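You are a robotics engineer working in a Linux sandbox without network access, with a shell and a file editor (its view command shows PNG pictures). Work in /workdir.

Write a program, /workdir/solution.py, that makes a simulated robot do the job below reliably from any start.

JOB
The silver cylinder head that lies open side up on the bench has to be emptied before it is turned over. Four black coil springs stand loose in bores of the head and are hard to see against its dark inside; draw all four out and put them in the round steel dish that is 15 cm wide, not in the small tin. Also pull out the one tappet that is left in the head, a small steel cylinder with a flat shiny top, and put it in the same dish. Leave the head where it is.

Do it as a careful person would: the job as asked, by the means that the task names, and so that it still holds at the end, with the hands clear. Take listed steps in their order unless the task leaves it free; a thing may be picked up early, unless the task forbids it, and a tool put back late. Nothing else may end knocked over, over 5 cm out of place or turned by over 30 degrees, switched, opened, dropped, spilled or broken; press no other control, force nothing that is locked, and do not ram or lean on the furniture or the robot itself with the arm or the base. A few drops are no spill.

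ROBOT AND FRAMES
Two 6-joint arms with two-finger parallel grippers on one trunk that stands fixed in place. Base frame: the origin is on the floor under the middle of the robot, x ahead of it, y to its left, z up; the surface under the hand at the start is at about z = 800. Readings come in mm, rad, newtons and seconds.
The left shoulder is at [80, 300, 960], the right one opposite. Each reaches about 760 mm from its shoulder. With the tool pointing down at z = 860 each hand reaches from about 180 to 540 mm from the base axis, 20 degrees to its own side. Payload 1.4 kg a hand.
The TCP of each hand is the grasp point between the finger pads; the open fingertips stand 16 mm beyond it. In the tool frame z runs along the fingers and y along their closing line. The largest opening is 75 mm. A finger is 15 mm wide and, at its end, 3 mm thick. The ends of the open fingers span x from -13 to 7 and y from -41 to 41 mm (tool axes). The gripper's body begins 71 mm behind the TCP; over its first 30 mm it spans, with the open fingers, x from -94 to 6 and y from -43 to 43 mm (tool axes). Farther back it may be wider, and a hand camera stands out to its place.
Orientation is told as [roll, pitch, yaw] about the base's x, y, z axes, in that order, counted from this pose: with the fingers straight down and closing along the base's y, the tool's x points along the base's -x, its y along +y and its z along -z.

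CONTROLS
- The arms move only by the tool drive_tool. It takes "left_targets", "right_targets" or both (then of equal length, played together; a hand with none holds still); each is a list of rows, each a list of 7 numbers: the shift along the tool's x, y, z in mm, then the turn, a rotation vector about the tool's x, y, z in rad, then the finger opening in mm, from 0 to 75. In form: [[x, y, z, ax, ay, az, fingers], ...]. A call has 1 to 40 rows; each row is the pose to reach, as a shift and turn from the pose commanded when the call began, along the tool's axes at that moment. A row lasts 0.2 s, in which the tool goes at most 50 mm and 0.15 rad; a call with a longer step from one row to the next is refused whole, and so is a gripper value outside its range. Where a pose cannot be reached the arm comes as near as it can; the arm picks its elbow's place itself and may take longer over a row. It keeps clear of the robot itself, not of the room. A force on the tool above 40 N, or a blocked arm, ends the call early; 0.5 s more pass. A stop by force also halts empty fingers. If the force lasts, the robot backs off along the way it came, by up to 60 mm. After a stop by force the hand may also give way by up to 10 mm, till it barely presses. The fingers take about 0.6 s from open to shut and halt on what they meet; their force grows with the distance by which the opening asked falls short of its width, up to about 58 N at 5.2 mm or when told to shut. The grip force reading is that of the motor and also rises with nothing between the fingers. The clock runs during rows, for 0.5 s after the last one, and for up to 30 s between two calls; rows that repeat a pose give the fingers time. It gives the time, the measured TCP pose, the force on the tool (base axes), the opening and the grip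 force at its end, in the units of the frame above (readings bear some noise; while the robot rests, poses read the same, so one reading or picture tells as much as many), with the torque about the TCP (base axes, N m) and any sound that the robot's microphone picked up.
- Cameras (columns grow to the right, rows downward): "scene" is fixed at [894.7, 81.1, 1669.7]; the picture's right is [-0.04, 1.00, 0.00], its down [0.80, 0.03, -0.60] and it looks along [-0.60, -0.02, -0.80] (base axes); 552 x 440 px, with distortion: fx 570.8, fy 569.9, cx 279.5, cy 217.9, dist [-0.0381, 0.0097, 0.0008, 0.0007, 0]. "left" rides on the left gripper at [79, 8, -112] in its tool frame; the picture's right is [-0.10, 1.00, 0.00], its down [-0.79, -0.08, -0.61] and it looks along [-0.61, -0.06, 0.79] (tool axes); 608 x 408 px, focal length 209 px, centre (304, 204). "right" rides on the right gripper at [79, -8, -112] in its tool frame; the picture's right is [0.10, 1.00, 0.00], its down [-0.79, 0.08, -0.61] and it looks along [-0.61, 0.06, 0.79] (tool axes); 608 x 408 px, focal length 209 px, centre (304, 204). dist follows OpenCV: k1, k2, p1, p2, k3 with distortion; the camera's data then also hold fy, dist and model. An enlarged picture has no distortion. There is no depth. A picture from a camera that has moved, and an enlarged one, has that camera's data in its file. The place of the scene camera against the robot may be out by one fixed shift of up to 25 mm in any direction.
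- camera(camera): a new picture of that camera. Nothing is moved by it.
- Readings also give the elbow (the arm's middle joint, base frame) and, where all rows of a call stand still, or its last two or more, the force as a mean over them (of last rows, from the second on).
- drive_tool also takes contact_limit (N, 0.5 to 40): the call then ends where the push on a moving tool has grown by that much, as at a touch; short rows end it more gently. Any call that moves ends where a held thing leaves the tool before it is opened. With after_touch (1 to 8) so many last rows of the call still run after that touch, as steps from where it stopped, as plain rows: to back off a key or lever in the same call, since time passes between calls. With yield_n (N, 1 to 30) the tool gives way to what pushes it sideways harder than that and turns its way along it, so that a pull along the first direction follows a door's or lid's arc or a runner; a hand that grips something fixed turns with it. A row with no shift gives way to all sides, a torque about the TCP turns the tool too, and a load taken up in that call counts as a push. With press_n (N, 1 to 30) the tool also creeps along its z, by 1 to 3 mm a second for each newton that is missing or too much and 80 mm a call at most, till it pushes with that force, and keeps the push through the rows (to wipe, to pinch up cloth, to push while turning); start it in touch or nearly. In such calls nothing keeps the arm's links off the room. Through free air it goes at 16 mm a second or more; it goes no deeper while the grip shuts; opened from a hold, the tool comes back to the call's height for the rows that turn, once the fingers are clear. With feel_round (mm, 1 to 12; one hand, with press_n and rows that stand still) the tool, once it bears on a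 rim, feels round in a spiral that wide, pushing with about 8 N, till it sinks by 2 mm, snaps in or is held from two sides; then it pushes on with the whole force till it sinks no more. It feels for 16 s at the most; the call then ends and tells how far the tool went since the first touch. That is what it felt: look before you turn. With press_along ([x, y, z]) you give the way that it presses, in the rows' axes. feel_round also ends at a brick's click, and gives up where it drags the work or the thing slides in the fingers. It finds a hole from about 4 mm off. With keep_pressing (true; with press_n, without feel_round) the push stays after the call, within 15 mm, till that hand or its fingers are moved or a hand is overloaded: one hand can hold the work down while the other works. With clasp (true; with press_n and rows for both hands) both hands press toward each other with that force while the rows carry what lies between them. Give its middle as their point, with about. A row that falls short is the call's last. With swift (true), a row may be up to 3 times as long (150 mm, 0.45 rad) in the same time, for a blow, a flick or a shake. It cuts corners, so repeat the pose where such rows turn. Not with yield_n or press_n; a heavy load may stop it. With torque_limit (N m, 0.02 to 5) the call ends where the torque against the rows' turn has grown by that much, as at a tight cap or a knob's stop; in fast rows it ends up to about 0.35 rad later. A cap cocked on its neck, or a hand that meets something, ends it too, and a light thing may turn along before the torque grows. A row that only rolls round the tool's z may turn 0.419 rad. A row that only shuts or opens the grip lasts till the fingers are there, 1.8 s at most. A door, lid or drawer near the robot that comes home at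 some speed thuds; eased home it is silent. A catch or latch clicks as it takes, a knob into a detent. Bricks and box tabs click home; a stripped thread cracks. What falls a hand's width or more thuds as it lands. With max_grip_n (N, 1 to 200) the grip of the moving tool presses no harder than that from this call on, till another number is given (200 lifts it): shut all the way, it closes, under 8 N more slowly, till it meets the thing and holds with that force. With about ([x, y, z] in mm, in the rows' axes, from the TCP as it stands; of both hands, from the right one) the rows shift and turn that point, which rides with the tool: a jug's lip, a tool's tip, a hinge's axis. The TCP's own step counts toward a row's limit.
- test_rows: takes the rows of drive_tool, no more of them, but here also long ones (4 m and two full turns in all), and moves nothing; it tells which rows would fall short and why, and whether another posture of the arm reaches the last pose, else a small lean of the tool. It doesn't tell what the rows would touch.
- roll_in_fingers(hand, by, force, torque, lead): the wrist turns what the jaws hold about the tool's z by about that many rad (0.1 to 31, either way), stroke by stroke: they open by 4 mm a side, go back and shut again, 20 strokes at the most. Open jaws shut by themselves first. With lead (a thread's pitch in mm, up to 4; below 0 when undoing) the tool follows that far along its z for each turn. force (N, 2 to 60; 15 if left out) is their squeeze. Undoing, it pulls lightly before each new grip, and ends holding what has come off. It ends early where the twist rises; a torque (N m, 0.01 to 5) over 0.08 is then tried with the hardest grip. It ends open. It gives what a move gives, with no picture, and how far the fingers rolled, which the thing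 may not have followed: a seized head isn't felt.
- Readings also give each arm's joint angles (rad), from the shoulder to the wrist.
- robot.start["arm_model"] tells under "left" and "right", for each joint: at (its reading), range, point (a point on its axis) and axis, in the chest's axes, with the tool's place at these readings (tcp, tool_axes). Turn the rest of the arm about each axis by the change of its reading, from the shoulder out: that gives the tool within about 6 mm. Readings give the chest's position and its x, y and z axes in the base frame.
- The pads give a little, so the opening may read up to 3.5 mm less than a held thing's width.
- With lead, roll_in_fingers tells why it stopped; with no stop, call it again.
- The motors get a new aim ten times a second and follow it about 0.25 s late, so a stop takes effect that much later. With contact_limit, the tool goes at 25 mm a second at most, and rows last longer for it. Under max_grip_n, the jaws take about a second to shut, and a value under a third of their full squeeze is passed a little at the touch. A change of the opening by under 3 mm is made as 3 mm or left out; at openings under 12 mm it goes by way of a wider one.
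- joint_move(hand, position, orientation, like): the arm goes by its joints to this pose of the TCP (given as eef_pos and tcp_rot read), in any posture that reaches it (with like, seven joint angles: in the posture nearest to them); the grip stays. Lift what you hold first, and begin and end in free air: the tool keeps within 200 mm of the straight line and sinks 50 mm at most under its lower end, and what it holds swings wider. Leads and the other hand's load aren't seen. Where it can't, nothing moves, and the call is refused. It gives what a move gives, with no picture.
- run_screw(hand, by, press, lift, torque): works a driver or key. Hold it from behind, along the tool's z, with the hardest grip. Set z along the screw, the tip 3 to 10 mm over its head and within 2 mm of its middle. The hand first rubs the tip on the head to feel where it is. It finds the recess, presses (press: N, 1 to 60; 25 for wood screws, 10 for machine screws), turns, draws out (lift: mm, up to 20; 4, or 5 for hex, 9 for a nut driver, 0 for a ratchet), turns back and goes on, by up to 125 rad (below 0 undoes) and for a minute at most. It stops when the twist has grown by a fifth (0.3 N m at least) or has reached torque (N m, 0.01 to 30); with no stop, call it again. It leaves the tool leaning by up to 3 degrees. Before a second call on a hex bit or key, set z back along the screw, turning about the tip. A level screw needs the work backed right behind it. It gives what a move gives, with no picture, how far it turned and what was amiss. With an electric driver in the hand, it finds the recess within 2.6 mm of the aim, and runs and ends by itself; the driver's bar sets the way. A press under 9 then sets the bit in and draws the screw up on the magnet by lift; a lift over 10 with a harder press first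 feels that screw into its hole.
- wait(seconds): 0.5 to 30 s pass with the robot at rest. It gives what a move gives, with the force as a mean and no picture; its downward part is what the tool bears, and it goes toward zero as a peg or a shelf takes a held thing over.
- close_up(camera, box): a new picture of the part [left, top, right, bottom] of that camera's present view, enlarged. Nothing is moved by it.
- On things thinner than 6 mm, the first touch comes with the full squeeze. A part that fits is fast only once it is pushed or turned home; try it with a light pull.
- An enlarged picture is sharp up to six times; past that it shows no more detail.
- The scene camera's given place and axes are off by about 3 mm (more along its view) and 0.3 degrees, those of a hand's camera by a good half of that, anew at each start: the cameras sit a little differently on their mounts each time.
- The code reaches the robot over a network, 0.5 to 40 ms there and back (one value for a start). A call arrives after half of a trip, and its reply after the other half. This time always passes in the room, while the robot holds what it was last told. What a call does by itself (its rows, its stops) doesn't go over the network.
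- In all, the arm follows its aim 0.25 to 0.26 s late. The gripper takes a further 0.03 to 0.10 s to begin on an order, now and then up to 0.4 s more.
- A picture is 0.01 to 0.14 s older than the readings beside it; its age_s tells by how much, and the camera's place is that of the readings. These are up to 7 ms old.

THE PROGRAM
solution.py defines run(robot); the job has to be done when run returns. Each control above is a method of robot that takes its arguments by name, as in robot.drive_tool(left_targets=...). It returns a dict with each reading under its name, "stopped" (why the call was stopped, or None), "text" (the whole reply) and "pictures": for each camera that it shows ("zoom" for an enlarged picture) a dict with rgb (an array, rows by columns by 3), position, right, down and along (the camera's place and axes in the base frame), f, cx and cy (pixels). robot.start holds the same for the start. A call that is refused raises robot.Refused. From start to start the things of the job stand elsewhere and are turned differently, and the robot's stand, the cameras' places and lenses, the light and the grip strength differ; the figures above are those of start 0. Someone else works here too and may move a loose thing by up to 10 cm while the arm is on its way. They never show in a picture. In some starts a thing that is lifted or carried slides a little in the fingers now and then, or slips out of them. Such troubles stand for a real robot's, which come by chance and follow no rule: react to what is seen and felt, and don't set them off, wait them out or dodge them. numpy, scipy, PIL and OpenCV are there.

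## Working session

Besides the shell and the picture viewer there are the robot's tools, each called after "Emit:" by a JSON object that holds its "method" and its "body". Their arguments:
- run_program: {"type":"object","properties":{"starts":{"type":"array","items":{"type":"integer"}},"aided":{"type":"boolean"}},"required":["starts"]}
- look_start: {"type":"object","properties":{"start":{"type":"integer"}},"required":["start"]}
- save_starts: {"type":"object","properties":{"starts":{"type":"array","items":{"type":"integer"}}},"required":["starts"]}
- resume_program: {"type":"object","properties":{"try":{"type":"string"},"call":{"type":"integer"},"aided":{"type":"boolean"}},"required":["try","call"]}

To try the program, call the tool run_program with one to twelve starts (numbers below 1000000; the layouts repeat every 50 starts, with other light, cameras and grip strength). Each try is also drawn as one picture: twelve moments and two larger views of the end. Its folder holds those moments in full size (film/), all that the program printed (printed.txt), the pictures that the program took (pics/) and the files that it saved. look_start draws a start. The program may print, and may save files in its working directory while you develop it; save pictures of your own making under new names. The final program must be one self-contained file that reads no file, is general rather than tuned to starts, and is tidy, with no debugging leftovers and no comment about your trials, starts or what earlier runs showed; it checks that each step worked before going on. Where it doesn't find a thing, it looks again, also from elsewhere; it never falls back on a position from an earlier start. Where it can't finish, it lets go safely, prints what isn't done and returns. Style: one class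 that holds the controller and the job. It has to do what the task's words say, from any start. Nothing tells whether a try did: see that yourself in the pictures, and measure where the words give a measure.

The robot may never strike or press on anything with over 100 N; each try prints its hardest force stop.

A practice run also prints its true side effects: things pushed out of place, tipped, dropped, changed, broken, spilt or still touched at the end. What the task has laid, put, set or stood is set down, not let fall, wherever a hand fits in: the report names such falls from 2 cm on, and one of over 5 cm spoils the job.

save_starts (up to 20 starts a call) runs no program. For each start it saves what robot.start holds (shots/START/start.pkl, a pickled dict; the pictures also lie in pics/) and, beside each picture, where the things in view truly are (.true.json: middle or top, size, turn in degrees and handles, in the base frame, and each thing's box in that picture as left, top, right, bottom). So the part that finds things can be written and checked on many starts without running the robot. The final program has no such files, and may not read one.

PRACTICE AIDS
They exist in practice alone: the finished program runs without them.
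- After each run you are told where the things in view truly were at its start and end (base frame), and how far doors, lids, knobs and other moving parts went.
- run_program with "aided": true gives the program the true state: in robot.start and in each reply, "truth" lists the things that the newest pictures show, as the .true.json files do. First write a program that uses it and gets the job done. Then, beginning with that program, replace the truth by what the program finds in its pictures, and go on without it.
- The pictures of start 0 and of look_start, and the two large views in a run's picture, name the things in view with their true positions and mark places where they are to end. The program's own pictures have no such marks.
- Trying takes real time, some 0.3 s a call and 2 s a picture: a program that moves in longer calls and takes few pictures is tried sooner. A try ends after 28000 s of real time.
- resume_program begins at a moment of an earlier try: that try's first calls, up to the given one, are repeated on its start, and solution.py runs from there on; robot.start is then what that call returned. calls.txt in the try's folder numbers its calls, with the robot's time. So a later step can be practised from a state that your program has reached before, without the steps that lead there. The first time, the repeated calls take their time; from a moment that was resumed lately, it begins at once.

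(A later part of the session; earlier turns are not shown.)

View /workdir/dev/m0.png

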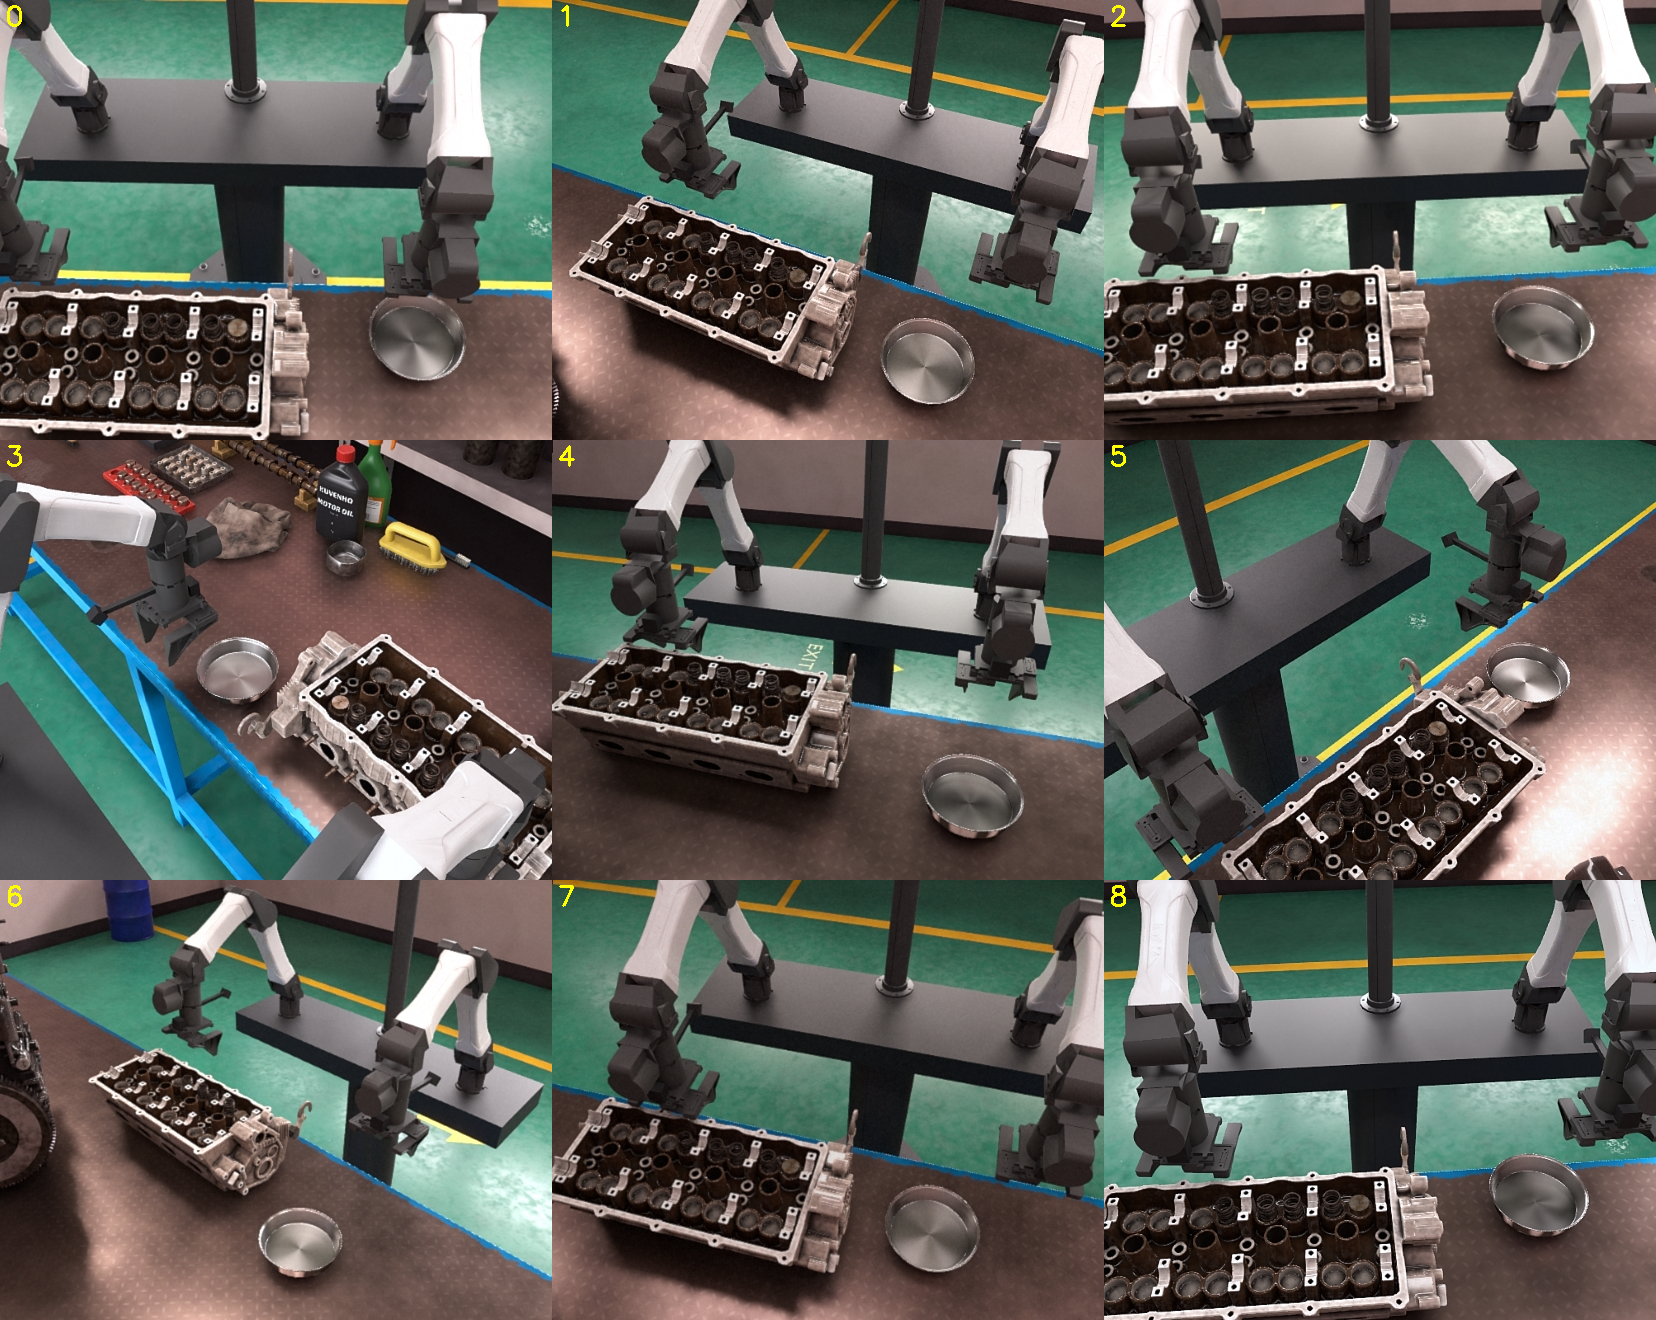

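View /workdir/dev/m1.png

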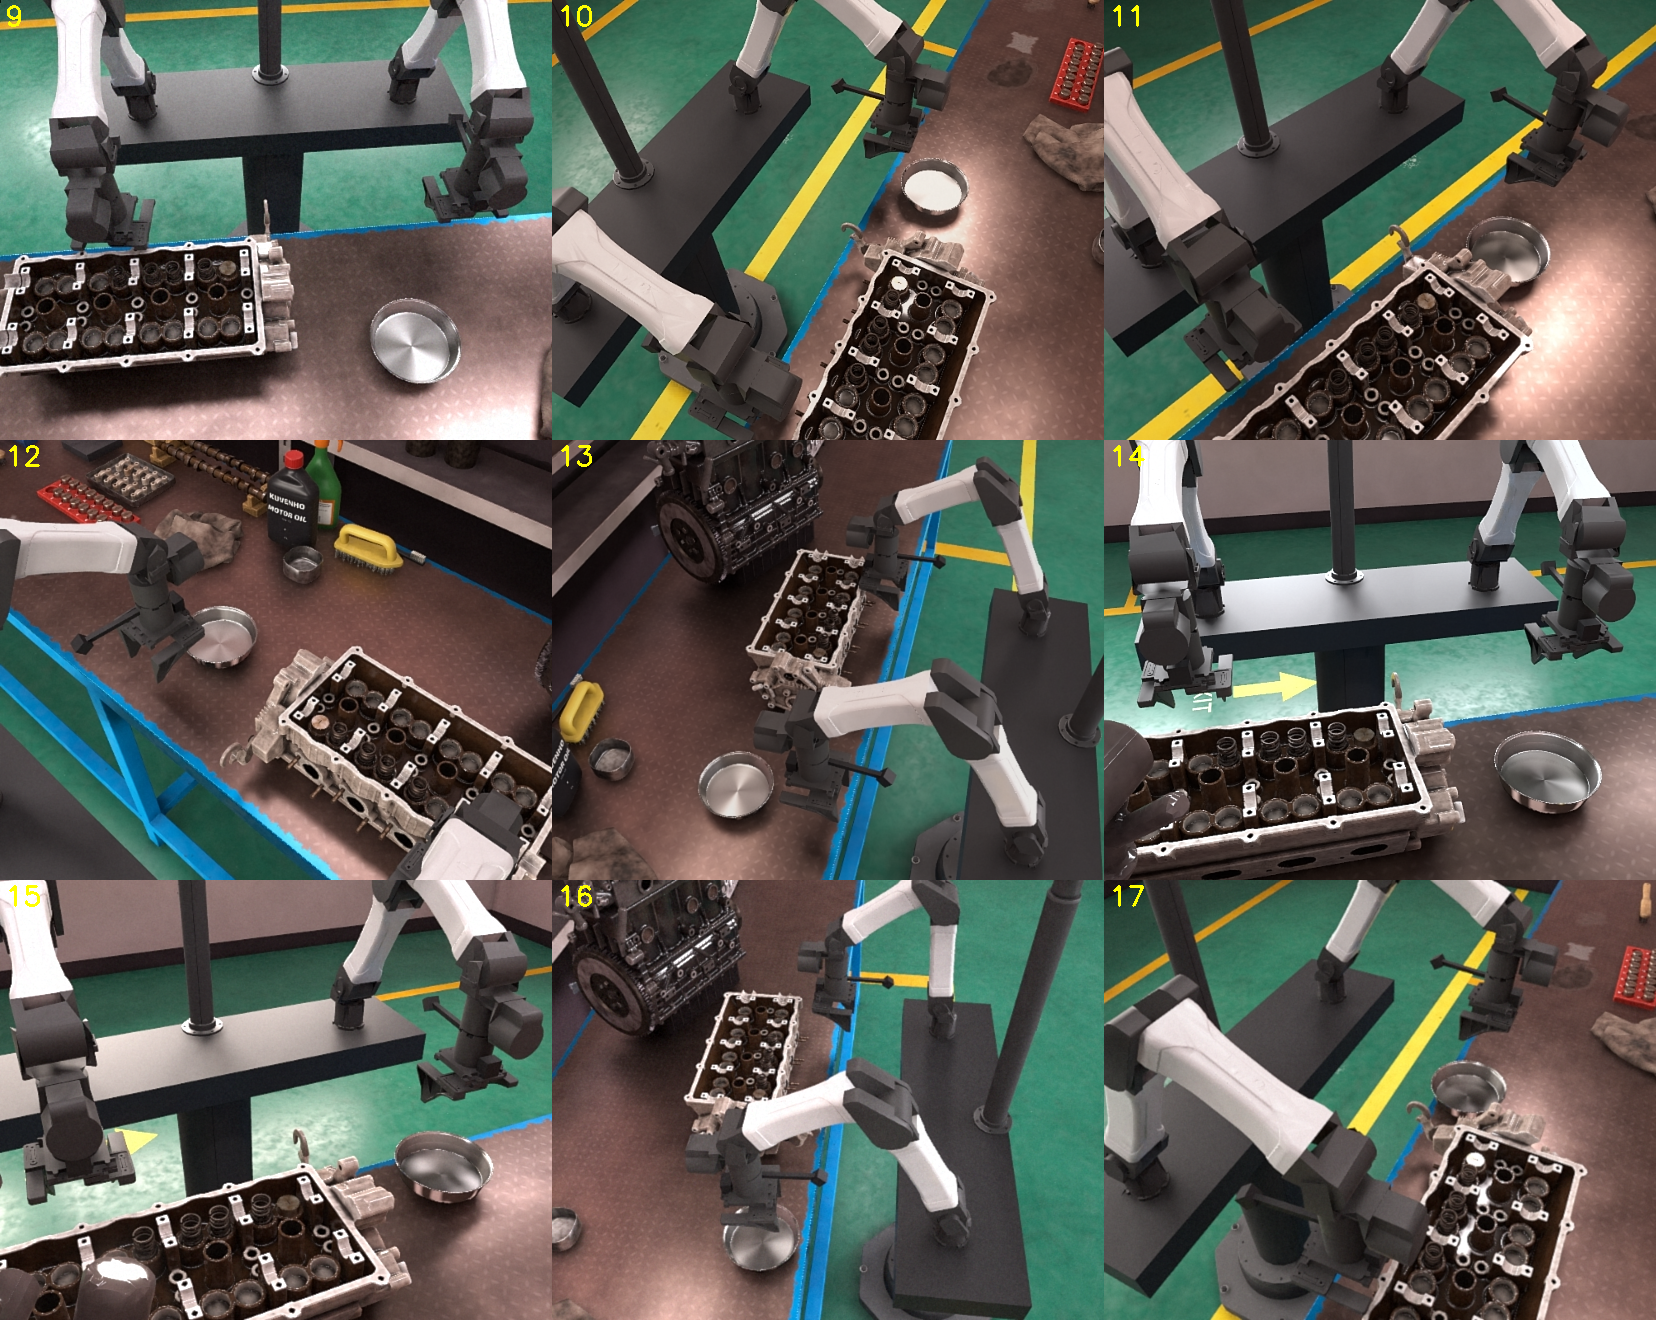

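View /workdir/dev/m2.png

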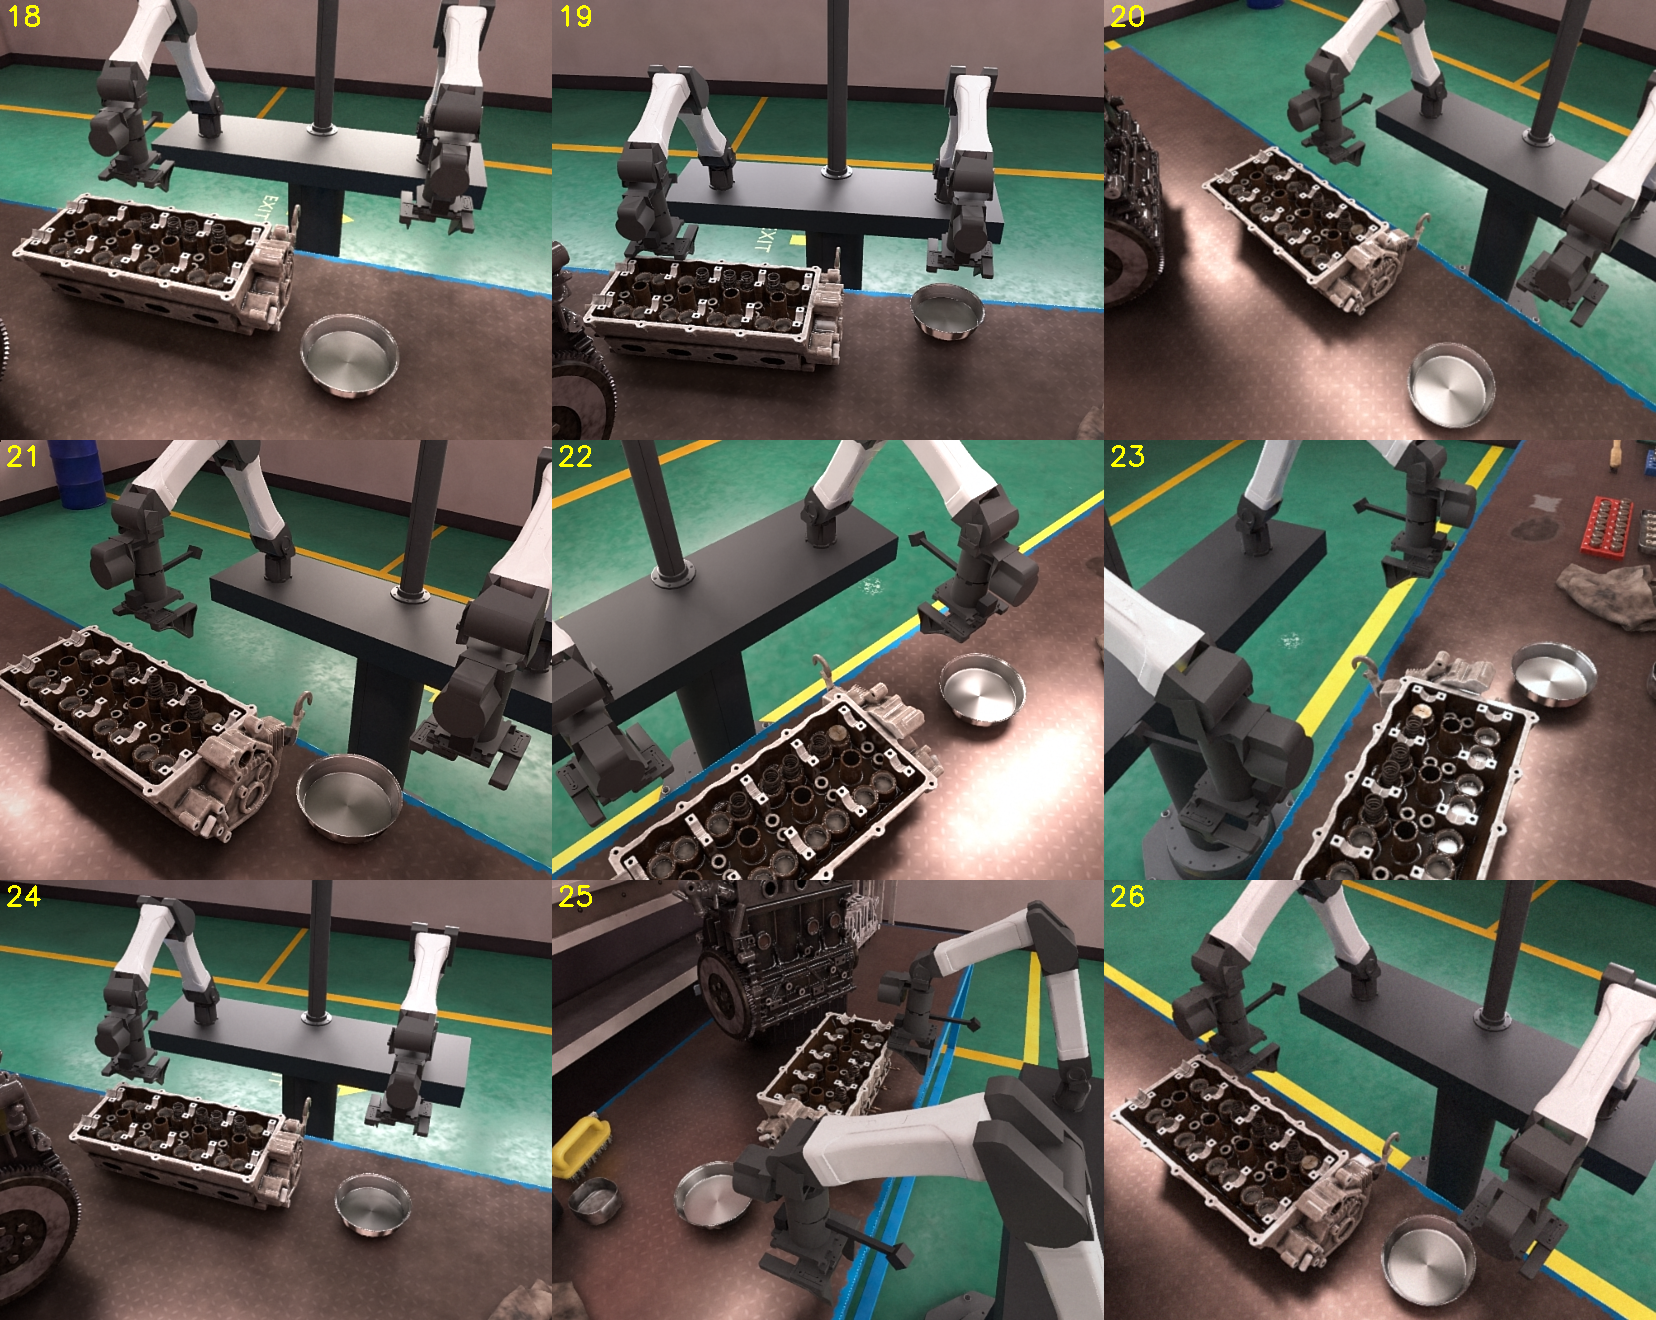

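```bash
cd /workdir; cat > solution.py <<'E'
import numpy as np, cv2, pickle
def proj(p,X):
    d=np.asarray(X,float)-p['position']
    return np.array([p['cx']+p['f']*(d@p['right'])/(d@p['along']),p['cy']+p['f']*(d@p['down'])/(d@p['along'])])
def run(robot):
    s=robot.start
    print(s.keys())
    print(s['truth'])
    T=s['truth']
    if isinstance(T,dict): T=T.get('things',T)
    tp=[t for t in T if t['name'].endswith('tappet')][0]['centre']
    p=s['pictures']['scene']
    out=[]
    for off in [(0,-40,0),(0,-150,0)]:
        u=proj(p,np.array(tp)+off)
        r=robot.close_up(camera='scene',box=[int(u[0]-55),int(u[1]-44),int(u[0]+55),int(u[1]+44)])
        print(r['text'],{k:(v if k!='rgb' else v.shape) for k,v in r['pictures']['zoom'].items()})
        out.append(r)
    r=robot.close_up(camera='left',box=[150,130,450,330])
    print(r['text'],{k:(v if k!='rgb' else v.shape) for k,v in r['pictures']['zoom'].items()})
    r=robot.drive_tool(left_targets=[[0,0,-30,0,0,0,75],[0,0,-60,0,0,0,35],[0,0,-90,0,0,0,35]])
    print(r['text'], r.keys(), r['pictures'].keys())
    r=robot.test_rows(left_targets=[[-200,0,0,0,0,0,35]])
    print(r['text'], r.keys())
    r=robot.joint_move(hand='left',position=[500,300,1000],orientation=[0,-0.5,0])
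    print(r['text'], r.keys())
    r=robot.camera(camera='scene')
    print(r['text'], r.keys())
    r=robot.wait(seconds=1)
    print(r['text'], r.keys())
E
```

```text
(no output)
```

Emit:
{"method": "run_program", "body": {"starts": [0,14,3], "aided": true}}

```text
start 0: the program ran to its end; ended at 4 s after 8 calls; force stops 0; side effects: none; picture: runs/003_start0/film.png
truly, at the start (base frame, mm): valve spring middle [533.0, -146.0, 916.0], turned -90.0 degrees; spring dish top [497.0, 301.0, 814.0], turned 178.0 degrees; valve spring middle [533.0, -92.0, 916.0], turned -90.0 degrees; valve spring middle [533.0, -58.0, 916.0], turned -90.0 degrees; valve spring middle [533.0, -6.0, 916.0], turned -90.0 degrees; number one tappet middle [532.0, 29.0, 907.0], turned -90.0 degrees; spring dish middle [497.0, 301.0, 821.0], turned 178.0 degrees; twin-cam cylinder head middle [538.0, -120.0, 880.0], turned -90.0 degrees
truly, at the end (base frame, mm): valve spring middle [533.0, -146.0, 916.0], turned -90.0 degrees; spring dish top [497.0, 301.0, 814.0], turned 178.0 degrees; valve spring middle [533.0, -92.0, 916.0], turned -90.0 degrees; valve spring middle [533.0, -58.0, 916.0], turned -90.0 degrees; valve spring middle [533.0, -6.0, 916.0], turned -90.0 degrees; number one tappet middle [532.0, 29.0, 907.0], turned -90.0 degrees; spring dish middle [497.0, 301.0, 821.0], turned 178.0 degrees; twin-cam cylinder head middle [538.0, -120.0, 880.0], turned -90.0 degrees
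re reaches the last pose from here; it does with the tool turned by [0.0, -0.524, 0.0] rad about the base axes) dict_keys(['stopped', 'text', 'left hand would fall short', 'truth', 'pictures'])
t: 2.1
left_eef_pos: [500.3, 301.0, 996.0]
left_tcp_rot: [-0.002, -0.49, -0.002]
left_ft_force: [9.3, 1.0, 3.4]
left_ft_torque: [-0.05, 0.09, -0.08]
left_opening: 35.0
left_finger_force: 0.2
left_joint angles: [-0.003, 0.367, 0.0, 1.356, 0.929, 1.567, -0.003]
left_elbow: [174.9, 300.1, 1206.1]
right_eef_pos: [395.9, -303.3, 884.3]
right_tcp_rot: [-0.009, 0.006, 0.0]
right_ft_force: [-0.2, 0.6, 0.1]
right_ft_torque: [-0.03, -0.02, 0.0]
right_opening: 74.9
right_finger_force: 0.1
right_joint angles: [-0.005, 0.468, 0.0, 1.628, 1.049, 1.58, -0.005]
right_elbow: [199.0, -301.1, 1196.0]
chest position: [0.1, -0.1, 960.3]
chest axes: [[1.0, 0.0, 0.0], [0.0, 1.0, 0.0], [0.0, 0.0, 1.0]] dict_keys(['stopped', 'text', 't', 'left_eef_pos', 'left_tcp_rot', 'left_ft_force', 'left_ft_torque', 'left_opening', 'left_finger_force', 'left_joint angles', 'left_elbow', 'right_eef_pos', 'right_tcp_rot', 'right_ft_force', 'right_ft_torque', 'right_opening', 'right_finger_force', 'right_joint angles', 'right_elbow', 'chest position', 'chest axes', 'truth', 'pictures'])
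taken dict_keys(['stopped', 'text', 'taken', 'truth', 'pictures'])
t: 3.6
left_eef_pos: [500.4, 301.0, 995.8]
left_tcp_rot: [-0.002, -0.49, -0.002]
left_ft_force: [4.3, 0.0, 2.3]
left_mean force: [4.76, 0.58, 1.44]
left_ft_torque: [-0.04, 0.02, -0.04]
left_opening: 35.0
left_finger_force: 0.0
left_joint angles: [-0.003, 0.367, 0.0, 1.356, 0.929, 1.567, -0.003]
left_elbow: [174.9, 300.1, 1206.1]
right_eef_pos: [395.9, -303.3, 884.3]
right_tcp_rot: [-0.009, 0.006, 0.0]
right_ft_force: [0.7, 0.2, -0.2]
right_mean force: [0.11, -0.35, 0.03]
right_ft_torque: [0.04, -0.04, 0.03]
right_opening: 74.9
right_finger_force: 0.0
right_joint angles: [-0.005, 0.468, 0.0, 1.628, 1.049, 1.58, -0.005]
right_elbow: [199.0, -301.1, 1196.0]
chest position: [0.1, -0.1, 960.3]
chest axes: [[1.0, 0.0, 0.0], [0.0, 1.0, 0.0], [0.0, 0.0, 1.0]] dict_keys(['stopped', 'text', 't', 'left_eef_pos', 'left_tcp_rot', 'left_ft_force', 'left_mean force', 'left_ft_torque', 'left_opening', 'left_finger_force', 'left_joint angles', 'left_elbow', 'right_eef_pos', 'right_tcp_rot', 'right_ft_force', 'right_mean force', 'right_ft_torque', 'right_opening', 'right_finger_force', 'right_joint angles', 'right_elbow', 'chest position', 'chest axes', 'truth', 'pictures'])

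start 14: the program ran to its end; ended at 4 s after 8 calls; force stops 0; side effects: none; picture: runs/003_start14/film.png
truly, at the start (base frame, mm): valve spring middle [583.0, -246.0, 916.0], turned -90.0 degrees; spring dish top [613.0, 190.0, 814.0], turned 119.0 degrees; valve spring middle [583.0, -192.0, 916.0], turned -90.0 degrees; valve spring middle [583.0, -158.0, 916.0], turned -90.0 degrees; valve spring middle [583.0, -106.0, 916.0], turned -90.0 degrees; number one tappet middle [582.0, -71.0, 907.0], turned -90.0 degrees; twin-cam cylinder head middle [588.0, -220.0, 880.0], turned -90.0 degrees; spring dish middle [613.0, 190.0, 821.0], turned 119.0 degrees
truly, at the end (base frame, mm): valve spring middle [583.0, -246.0, 916.0], turned -90.0 degrees; spring dish top [613.0, 190.0, 814.0], turned 119.0 degrees; valve spring middle [583.0, -192.0, 916.0], turned -90.0 degrees; valve spring middle [583.0, -158.0, 916.0], turned -90.0 degrees; valve spring middle [583.0, -106.0, 916.0], turned -90.0 degrees; number one tappet middle [582.0, -71.0, 907.0], turned -90.0 degrees; spring dish middle [613.0, 190.0, 821.0], turned 119.0 degrees; twin-cam cylinder head middle [588.0, -220.0, 880.0], turned -90.0 degrees; cotton rag middle [851.0, 507.0, 817.0], its own corners [[922.0, 610.0, 801.0], [943.0, 467.0, 801.0], [863.0, 542.0, 847.0], [715.0, 612.0, 801.0]], 23% lying open
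ture reaches the last pose from here; it does with the tool turned by [0.0, -0.524, 0.0] rad about the base axes) dict_keys(['stopped', 'text', 'left hand would fall short', 'truth', 'pictures'])
t: 2.2
left_eef_pos: [501.5, 301.0, 997.5]
left_tcp_rot: [-0.005, -0.494, 0.001]
left_ft_force: [0.9, 0.5, -0.1]
left_ft_torque: [-0.02, 0.0, -0.01]
left_opening: 35.0
left_finger_force: 0.1
left_joint angles: [-0.005, 0.368, 0.0, 1.347, 0.93, 1.566, -0.002]
left_elbow: [175.1, 299.9, 1206.2]
right_eef_pos: [396.8, -300.0, 884.4]
right_tcp_rot: [-0.007, 0.001, 0.01]
right_ft_force: [0.0, -0.3, 0.1]
right_ft_torque: [0.01, 0.01, 0.03]
right_opening: 75.0
right_finger_force: 0.0
right_joint angles: [0.005, 0.469, 0.0, 1.628, 1.047, 1.578, -0.005]
right_elbow: [199.1, -298.8, 1195.9]
chest position: [0.1, 0.1, 960.0]
chest axes: [[1.0, 0.0, 0.0], [0.0, 1.0, 0.0], [0.0, 0.0, 1.0]] dict_keys(['stopped', 'text', 't', 'left_eef_pos', 'left_tcp_rot', 'left_ft_force', 'left_ft_torque', 'left_opening', 'left_finger_force', 'left_joint angles', 'left_elbow', 'right_eef_pos', 'right_tcp_rot', 'right_ft_force', 'right_ft_torque', 'right_opening', 'right_finger_force', 'right_joint angles', 'right_elbow', 'chest position', 'chest axes', 'truth', 'pictures'])
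taken dict_keys(['stopped', 'text', 'taken', 'truth', 'pictures'])
t: 3.7
left_eef_pos: [501.5, 300.6, 997.6]
left_tcp_rot: [-0.005, -0.494, 0.001]
left_ft_force: [1.0, -0.5, 0.2]
left_mean force: [0.86, 0.69, -0.43]
left_ft_torque: [-0.04, -0.07, -0.02]
left_opening: 35.0
left_finger_force: 0.0
left_joint angles: [-0.003, 0.368, 0.0, 1.347, 0.93, 1.566, -0.002]
left_elbow: [175.1, 299.9, 1206.2]
right_eef_pos: [396.8, -299.9, 884.4]
right_tcp_rot: [-0.007, 0.001, 0.01]
right_ft_force: [0.0, -0.1, -0.4]
right_mean force: [0.1, 0.06, 0.15]
right_ft_torque: [0.02, 0.0, -0.01]
right_opening: 75.0
right_finger_force: 0.0
right_joint angles: [0.005, 0.469, 0.0, 1.628, 1.047, 1.578, -0.005]
right_elbow: [199.1, -298.8, 1195.9]
chest position: [0.1, 0.1, 960.0]
chest axes: [[1.0, 0.0, 0.0], [0.0, 1.0, 0.0], [0.0, 0.0, 1.0]] dict_keys(['stopped', 'text', 't', 'left_eef_pos', 'left_tcp_rot', 'left_ft_force', 'left_mean force', 'left_ft_torque', 'left_opening', 'left_finger_force', 'left_joint angles', 'left_elbow', 'right_eef_pos', 'right_tcp_rot', 'right_ft_force', 'right_mean force', 'right_ft_torque', 'right_opening', 'right_finger_force', 'right_joint angles', 'right_elbow', 'chest position', 'chest axes', 'truth', 'pictures'])

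start 3: the program ran to its end; ended at 4 s after 8 calls; force stops 0; side effects: none; picture: runs/003_start3/film.png
truly, at the start (base frame, mm): valve spring middle [533.0, -196.0, 916.0], turned -90.0 degrees; spring dish top [497.0, 199.0, 814.0], turned -34.0 degrees; valve spring middle [533.0, -142.0, 916.0], turned -90.0 degrees; valve spring middle [533.0, -108.0, 916.0], turned -90.0 degrees; valve spring middle [533.0, -56.0, 916.0], turned -90.0 degrees; number one tappet middle [532.0, -21.0, 907.0], turned -90.0 degrees; spring dish middle [497.0, 199.0, 821.0], turned -34.0 degrees; twin-cam cylinder head middle [538.0, -170.0, 880.0], turned -90.0 degrees
truly, at the end (base frame, mm): valve spring middle [533.0, -196.0, 916.0], turned -90.0 degrees; spring dish top [497.0, 199.0, 814.0], turned -34.0 degrees; valve spring middle [533.0, -142.0, 916.0], turned -90.0 degrees; valve spring middle [533.0, -108.0, 916.0], turned -90.0 degrees; valve spring middle [533.0, -56.0, 916.0], turned -90.0 degrees; number one tappet middle [532.0, -21.0, 907.0], turned -90.0 degrees; spring dish middle [497.0, 199.0, 821.0], turned -34.0 degrees; twin-cam cylinder head middle [538.0, -170.0, 880.0], turned -90.0 degrees; oil tin middle [895.0, 305.0, 820.0], turned -90.0 degrees; cotton rag middle [801.0, 557.0, 817.0], its own corners [[872.0, 660.0, 801.0], [893.0, 517.0, 801.0], [813.0, 592.0, 847.0], [665.0, 662.0, 801.0]], 23% lying open
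s the last pose from here; it does with the tool turned by [0.0, -0.524, 0.0] rad about the base axes) dict_keys(['stopped', 'text', 'left hand would fall short', 'truth', 'pictures'])
t: 2.2
left_eef_pos: [500.8, 298.6, 995.4]
left_tcp_rot: [0.003, -0.487, -0.005]
left_ft_force: [-3.3, -0.2, -2.1]
left_ft_torque: [-0.05, -0.06, -0.07]
left_opening: 35.1
left_finger_force: 0.0
left_joint angles: [0.005, 0.372, 0.0, 1.349, 0.932, 1.574, 0.0]
left_elbow: [176.1, 299.0, 1206.1]
right_eef_pos: [398.1, -299.4, 884.8]
right_tcp_rot: [-0.007, -0.003, 0.011]
right_ft_force: [0.5, 0.2, 0.0]
right_ft_torque: [-0.01, 0.03, 0.03]
right_opening: 75.1
right_finger_force: 0.1
right_joint angles: [0.005, 0.468, 0.0, 1.627, 1.044, 1.578, -0.005]
right_elbow: [199.0, -298.9, 1195.8]
chest position: [-0.1, 0.1, 959.9]
chest axes: [[1.0, 0.0, 0.0], [0.0, 1.0, 0.0], [0.0, 0.0, 1.0]] dict_keys(['stopped', 'text', 't', 'left_eef_pos', 'left_tcp_rot', 'left_ft_force', 'left_ft_torque', 'left_opening', 'left_finger_force', 'left_joint angles', 'left_elbow', 'right_eef_pos', 'right_tcp_rot', 'right_ft_force', 'right_ft_torque', 'right_opening', 'right_finger_force', 'right_joint angles', 'right_elbow', 'chest position', 'chest axes', 'truth', 'pictures'])
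taken dict_keys(['stopped', 'text', 'taken', 'truth', 'pictures'])
t: 3.7
left_eef_pos: [500.8, 298.9, 995.6]
left_tcp_rot: [0.003, -0.487, -0.005]
left_ft_force: [1.9, -1.3, 0.2]
left_mean force: [1.06, -0.13, -0.56]
left_ft_torque: [-0.02, -0.03, -0.03]
left_opening: 35.1
left_finger_force: 0.0
left_joint angles: [0.003, 0.372, 0.0, 1.349, 0.932, 1.574, -0.002]
left_elbow: [176.0, 300.0, 1205.9]
right_eef_pos: [398.1, -299.4, 884.8]
right_tcp_rot: [-0.007, -0.003, 0.011]
right_ft_force: [1.0, -0.1, 0.2]
right_mean force: [0.35, 0.25, -0.08]
right_ft_torque: [0.02, -0.01, -0.01]
right_opening: 75.1
right_finger_force: 0.0
right_joint angles: [0.005, 0.468, 0.0, 1.627, 1.044, 1.578, -0.005]
right_elbow: [199.0, -298.9, 1195.8]
chest position: [-0.1, 0.1, 959.9]
chest axes: [[1.0, 0.0, 0.0], [0.0, 1.0, 0.0], [0.0, 0.0, 1.0]] dict_keys(['stopped', 'text', 't', 'left_eef_pos', 'left_tcp_rot', 'left_ft_force', 'left_mean force', 'left_ft_torque', 'left_opening', 'left_finger_force', 'left_joint angles', 'left_elbow', 'right_eef_pos', 'right_tcp_rot', 'right_ft_force', 'right_mean force', 'right_ft_torque', 'right_opening', 'right_finger_force', 'right_joint angles', 'right_elbow', 'chest position', 'chest axes', 'truth', 'pictures'])
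```

```bash
cd /workdir; ls -R runs/003_start0; cat runs/003_start0/calls.txt; grep -v '^\(left\|right\|chest\)' runs/003_start0/printed.txt | cut -c1-900 | tail -n +3
```

```text
runs/003_start0:
calls.txt
film
film.png
pics
printed.txt
solution.py

runs/003_start0/film:
00_0s.png
01_0s.png
02_0s.png
03_2s.png
04_2s.png
05_2s.png
06_2s.png
07_2s.png
08_2s.png
09_4s.png
10_4s.png
11_4s.png

runs/003_start0/pics:
000_left.json
000_left.png
000_right.json
000_right.png
000_scene.json
000_scene.png
001_zoom.json
001_zoom.png
002_zoom.json
002_zoom.png
003_zoom.json
003_zoom.png
007_scene.json
007_scene.png
1 0.1 s close_up
2 0.1 s close_up
3 0.1 s close_up
4 1.2 s drive_tool
5 1.2 s test_rows
6 2.1 s joint_move
7 2.1 s camera
8 3.6 s wait
4.99 times; it has an f, cx and cy of its own {'position': array([ 894.7,   81.1, 1669.7]), 'right': array([-0.0379,  0.9993,  0.    ]), 'down': array([ 0.7995,  0.0303, -0.5999]), 'along': array([-0.5994, -0.0227, -0.8001]), 'f': 2850.7, 'cx': 549.3, 'cy': -345.8, 'age_s': 0.067, 'rgb': (443, 552, 3)}
4.96 times; it has an f, cx and cy of its own {'position': array([ 894.7,   81.1, 1669.7]), 'right': array([-0.0379,  0.9993,  0.    ]), 'down': array([ 0.7995,  0.0303, -0.5999]), 'along': array([-0.5994, -0.0227, -0.8001]), 'f': 2833.4, 'cx': 922.3, 'cy': -328.4, 'age_s': 0.087, 'rgb': (443, 552, 3)}
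2.03 times; it has an f, cx and cy of its own {'position': array([319.2, 310.8, 996.3]), 'right': array([ 0.0958,  0.9953, -0.0046]), 'down': array([ 0.7846, -0.0727,  0.6158]), 'along': array([ 0.6126, -0.0625, -0.7879]), 'f': 422.7, 'cx': 312.1, 'cy': 151.3, 'age_s': 0.041, 'rgb': (408, 608, 3)}
t: 1.2
t: 2.1
taken dict_keys(['stopped', 'text', 'taken', 'truth', 'pictures'])
t: 3.6
```

```bash
cd /workdir; cat > dev/mont.py <<'E'
import sys,cv2,numpy as np
# usage: mont.py out cols scale files...
out,cols,sc=sys.argv[1],int(sys.argv[2]),float(sys.argv[3])
fs=sys.argv[4:]
ims=[cv2.imread(f) for f in fs]
ims=[cv2.resize(i,None,fx=sc,fy=sc,interpolation=cv2.INTER_AREA if sc<1 else cv2.INTER_CUBIC) for i in ims]
H=max(i.shape[0] for i in ims);W=max(i.shape[1] for i in ims)
rows=(len(ims)+cols-1)//cols
M=np.zeros((rows*H,cols*W,3),np.uint8)
for k,(i,f) in enumerate(zip(ims,fs)):
    cv2.putText(i,f.split('/')[-1][:-4],(3,13),0,0.45,(0,255,255),1)
    M[k//cols*H:k//cols*H+i.shape[0],k%cols*W:k%cols*W+i.shape[1]]=i
cv2.imwrite(out,M)
E
python3 dev/mont.py dev/v.png 3 1 runs/003_start{0,14,3}/pics/001_zoom.png runs/003_start{0,14,3}/pics/002_zoom.png
```

```text
(no output)
```

View /workdir/dev/v.png

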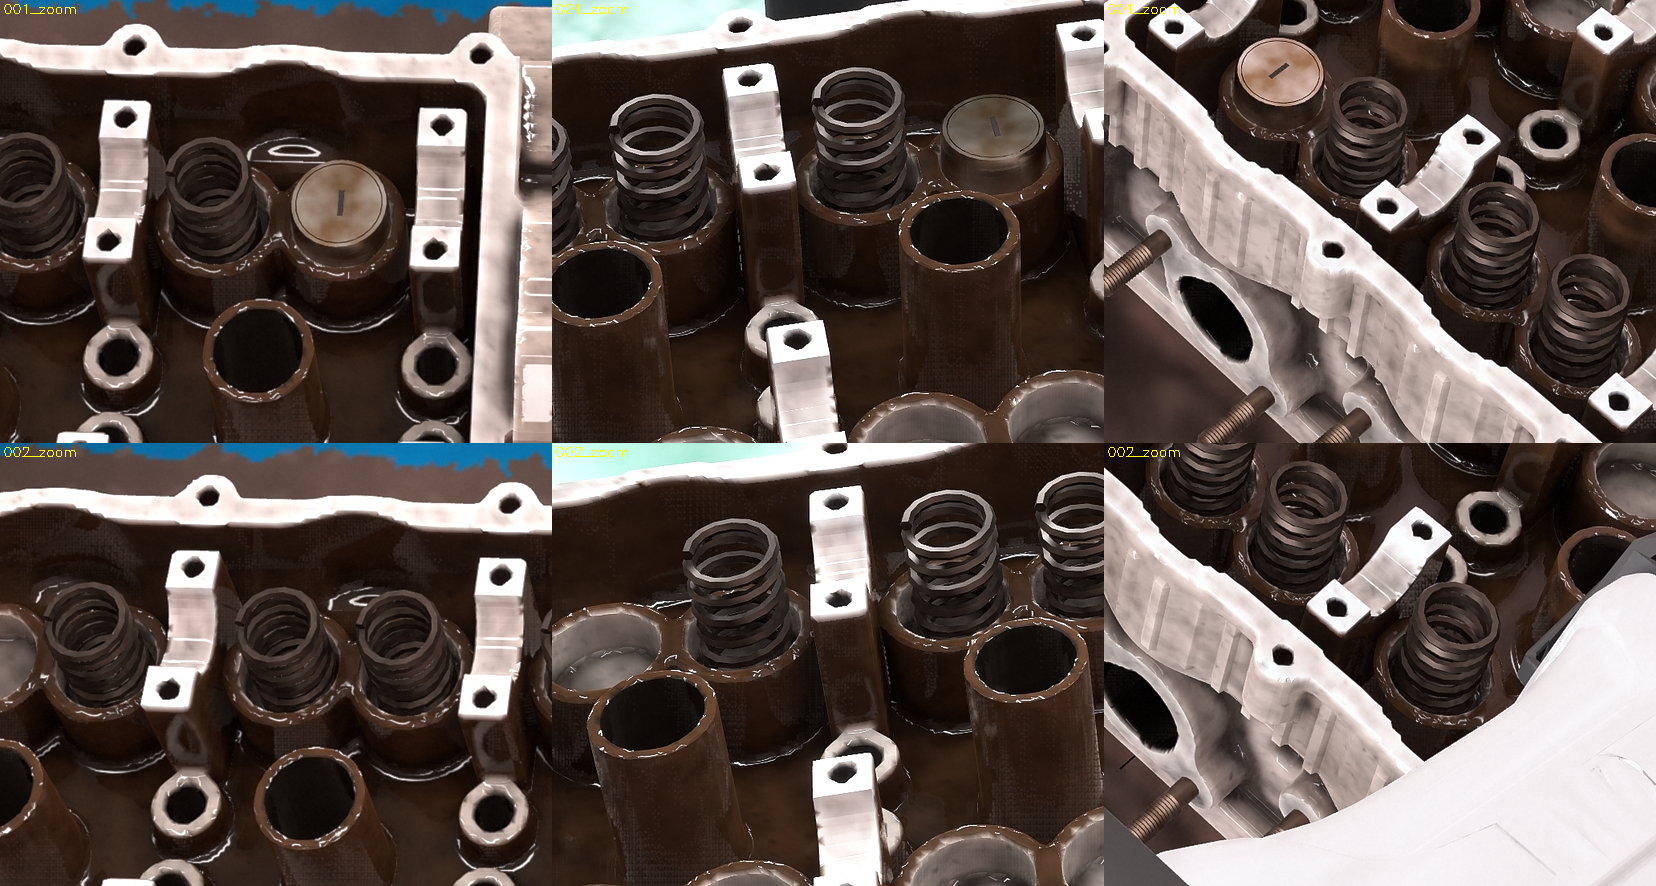

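```bash
cd /workdir; cat > dev/lib0.py <<'E'
import numpy as np, cv2, pickle
from scipy.spatial.transform import Rotation as Rot
R0=np.diag([-1.,1.,-1.])
def rpy2R(r): return Rot.from_euler('xyz',r).as_matrix()@R0
def R2rpy(R): return Rot.from_matrix(R@R0).as_euler('xyz')
def att(az,tilt,roll=0.):
    return Rot.from_euler('z',az).as_matrix()@Rot.from_euler('y',-tilt).as_matrix()@R0@Rot.from_euler('z',roll).as_matrix()
def proj(p,X):
    d=np.asarray(X,float)-p['position']
    return np.array([p['cx']+p['f']*(d@p['right'])/(d@p['along']),p['cy']+p['f']*(d@p['down'])/(d@p['along'])])
class Bot:
    def __init__(s,robot):
        s.r=robot; s.last=robot.start; s.log=[]
        s.cmd={h:s.pose(h) for h in('left','right')}
        s.open={h:75. for h in('left','right')}
    def pose(s,h): return np.array(s.last[h+'_eef_pos'],float),rpy2R(s.last[h+'_tcp_rot'])
    def go(s,h,p,R=None,o=None,step=35.,hold=1,**kw):
        p0,R_0=s.cmd[h]
        if R is None: R=R_0
        if o is not None: s.open[h]=o
        d=R_0.T@(np.array(p,float)-p0); w=Rot.from_matrix(R_0.T@R).as_rotvec()
        n=int(max(1,np.ceil(np.linalg.norm(d)/step),np.ceil(np.linalg.norm(w)/0.12)))
        rows=[[*(d*k/n),*(w*k/n),s.open[h]] for k in range(1,n+1)]
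        rows+=[rows[-1]]*hold
        s.last=s.r.drive_tool(**{h+'_targets':[[float(v) for v in r] for r in rows]},**kw)
        s.cmd[h]=(np.array(p,float),R)
        s.rec('go',h,s.last)
        if s.last['stopped']: print('STOP',s.last['stopped'])
        return s.last
    def rec(s,tag,h,r):
        s.log.append(dict(tag=tag,h=h,cmd=dict(s.cmd),state={k:v for k,v in s.last.items() if k not in('pictures',)},pics=r.get('pictures'),truth=r.get('truth'),text=r.get('text')))
    def cam(s,c):
        r=s.r.camera(camera=c); s.rec('cam',c,r); return r['pictures'][c]
    def zoom(s,c,box):
        r=s.r.close_up(camera=c,box=[int(v) for v in box]); s.rec('zoom',c,r); return r['pictures']['zoom']
    def save(s): pickle.dump(s.log,open('log.pkl','wb'))
def truth(robot,name):
    T=robot.start['truth']
    return [np.array(t['centre']) for t in T if name in t['name'] and 'centre' in t]
E
cat dev/lib0.py > solution.py; cat >> solution.py <<'E'
def run(robot):
    b=Bot(robot)
    sc=robot.start['pictures']['scene']
    tp=truth(robot,'tappet')[0]
    b.go('right',[380,-300,1010]); b.go('left',[380,300,1010])
    # left hand shown to the scene camera
    for R,o in [(att(0,0.93,0),40),(att(0,0.93,np.pi/2),40),(att(0,0.93,-np.pi/2),0),(att(-0.4,0.93,0),0)]:
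        b.go('left',[560,150,1050],R,o)
        u=proj(sc,b.pose('left')[0]-b.pose('left')[1][:,2]*50)
        b.zoom('scene',[u[0]-90,u[1]-72,u[0]+90,u[1]+72])
    b.cam('left')
    b.go('left',[380,300,1010],att(0,0),75)
    az=np.arctan2(tp[1]-90+300,tp[0]-60)
    for tilt,back in [(0.35,100),(0.35,50),(0.6,100),(0.6,50),(0.8,60)]:
        R=att(az,tilt)
        b.go('right',tp+[0,-90,20]-R[:,2]*back,R,34)
        b.cam('right')
        print(b.pose('right')[0]-b.cmd['right'][0])
    b.save()
E
```

```text
(no output)
```

Emit:
{"method": "run_program", "body": {"starts": [0], "aided": true}}

```text
start 0: the program ran to its end; ended at 28 s after 22 calls; force stops 0; side effects: none; picture: runs/004_start0/film.png
truly, at the start (base frame, mm): valve spring middle [533.0, -146.0, 916.0], turned -90.0 degrees; spring dish top [497.0, 301.0, 814.0], turned 178.0 degrees; valve spring middle [533.0, -92.0, 916.0], turned -90.0 degrees; valve spring middle [533.0, -58.0, 916.0], turned -90.0 degrees; valve spring middle [533.0, -6.0, 916.0], turned -90.0 degrees; number one tappet middle [532.0, 29.0, 907.0], turned -90.0 degrees; spring dish middle [497.0, 301.0, 821.0], turned 178.0 degrees; twin-cam cylinder head middle [538.0, -120.0, 880.0], turned -90.0 degrees
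truly, at the end (base frame, mm): valve spring middle [533.0, -146.0, 916.0], turned -90.0 degrees; spring dish top [497.0, 301.0, 814.0], turned 178.0 degrees; valve spring middle [533.0, -92.0, 916.0], turned -90.0 degrees; valve spring middle [533.0, -58.0, 916.0], turned -90.0 degrees; valve spring middle [533.0, -6.0, 916.0], turned -90.0 degrees; number one tappet middle [532.0, 29.0, 907.0], turned -90.0 degrees; twin-cam cylinder head middle [538.0, -120.0, 880.0], turned -90.0 degrees; spring dish middle [497.0, 301.0, 821.0], turned 178.0 degrees
[-16.5084573  -28.70979088   1.76272872]
[-21.60422865 -31.65489544  -3.86863564]
[-17.32556202 -28.3926045   -3.93356149]
[-19.91278101 -30.24630225   3.13321925]
[-19.40075274 -28.95631336  -5.50240256]
```

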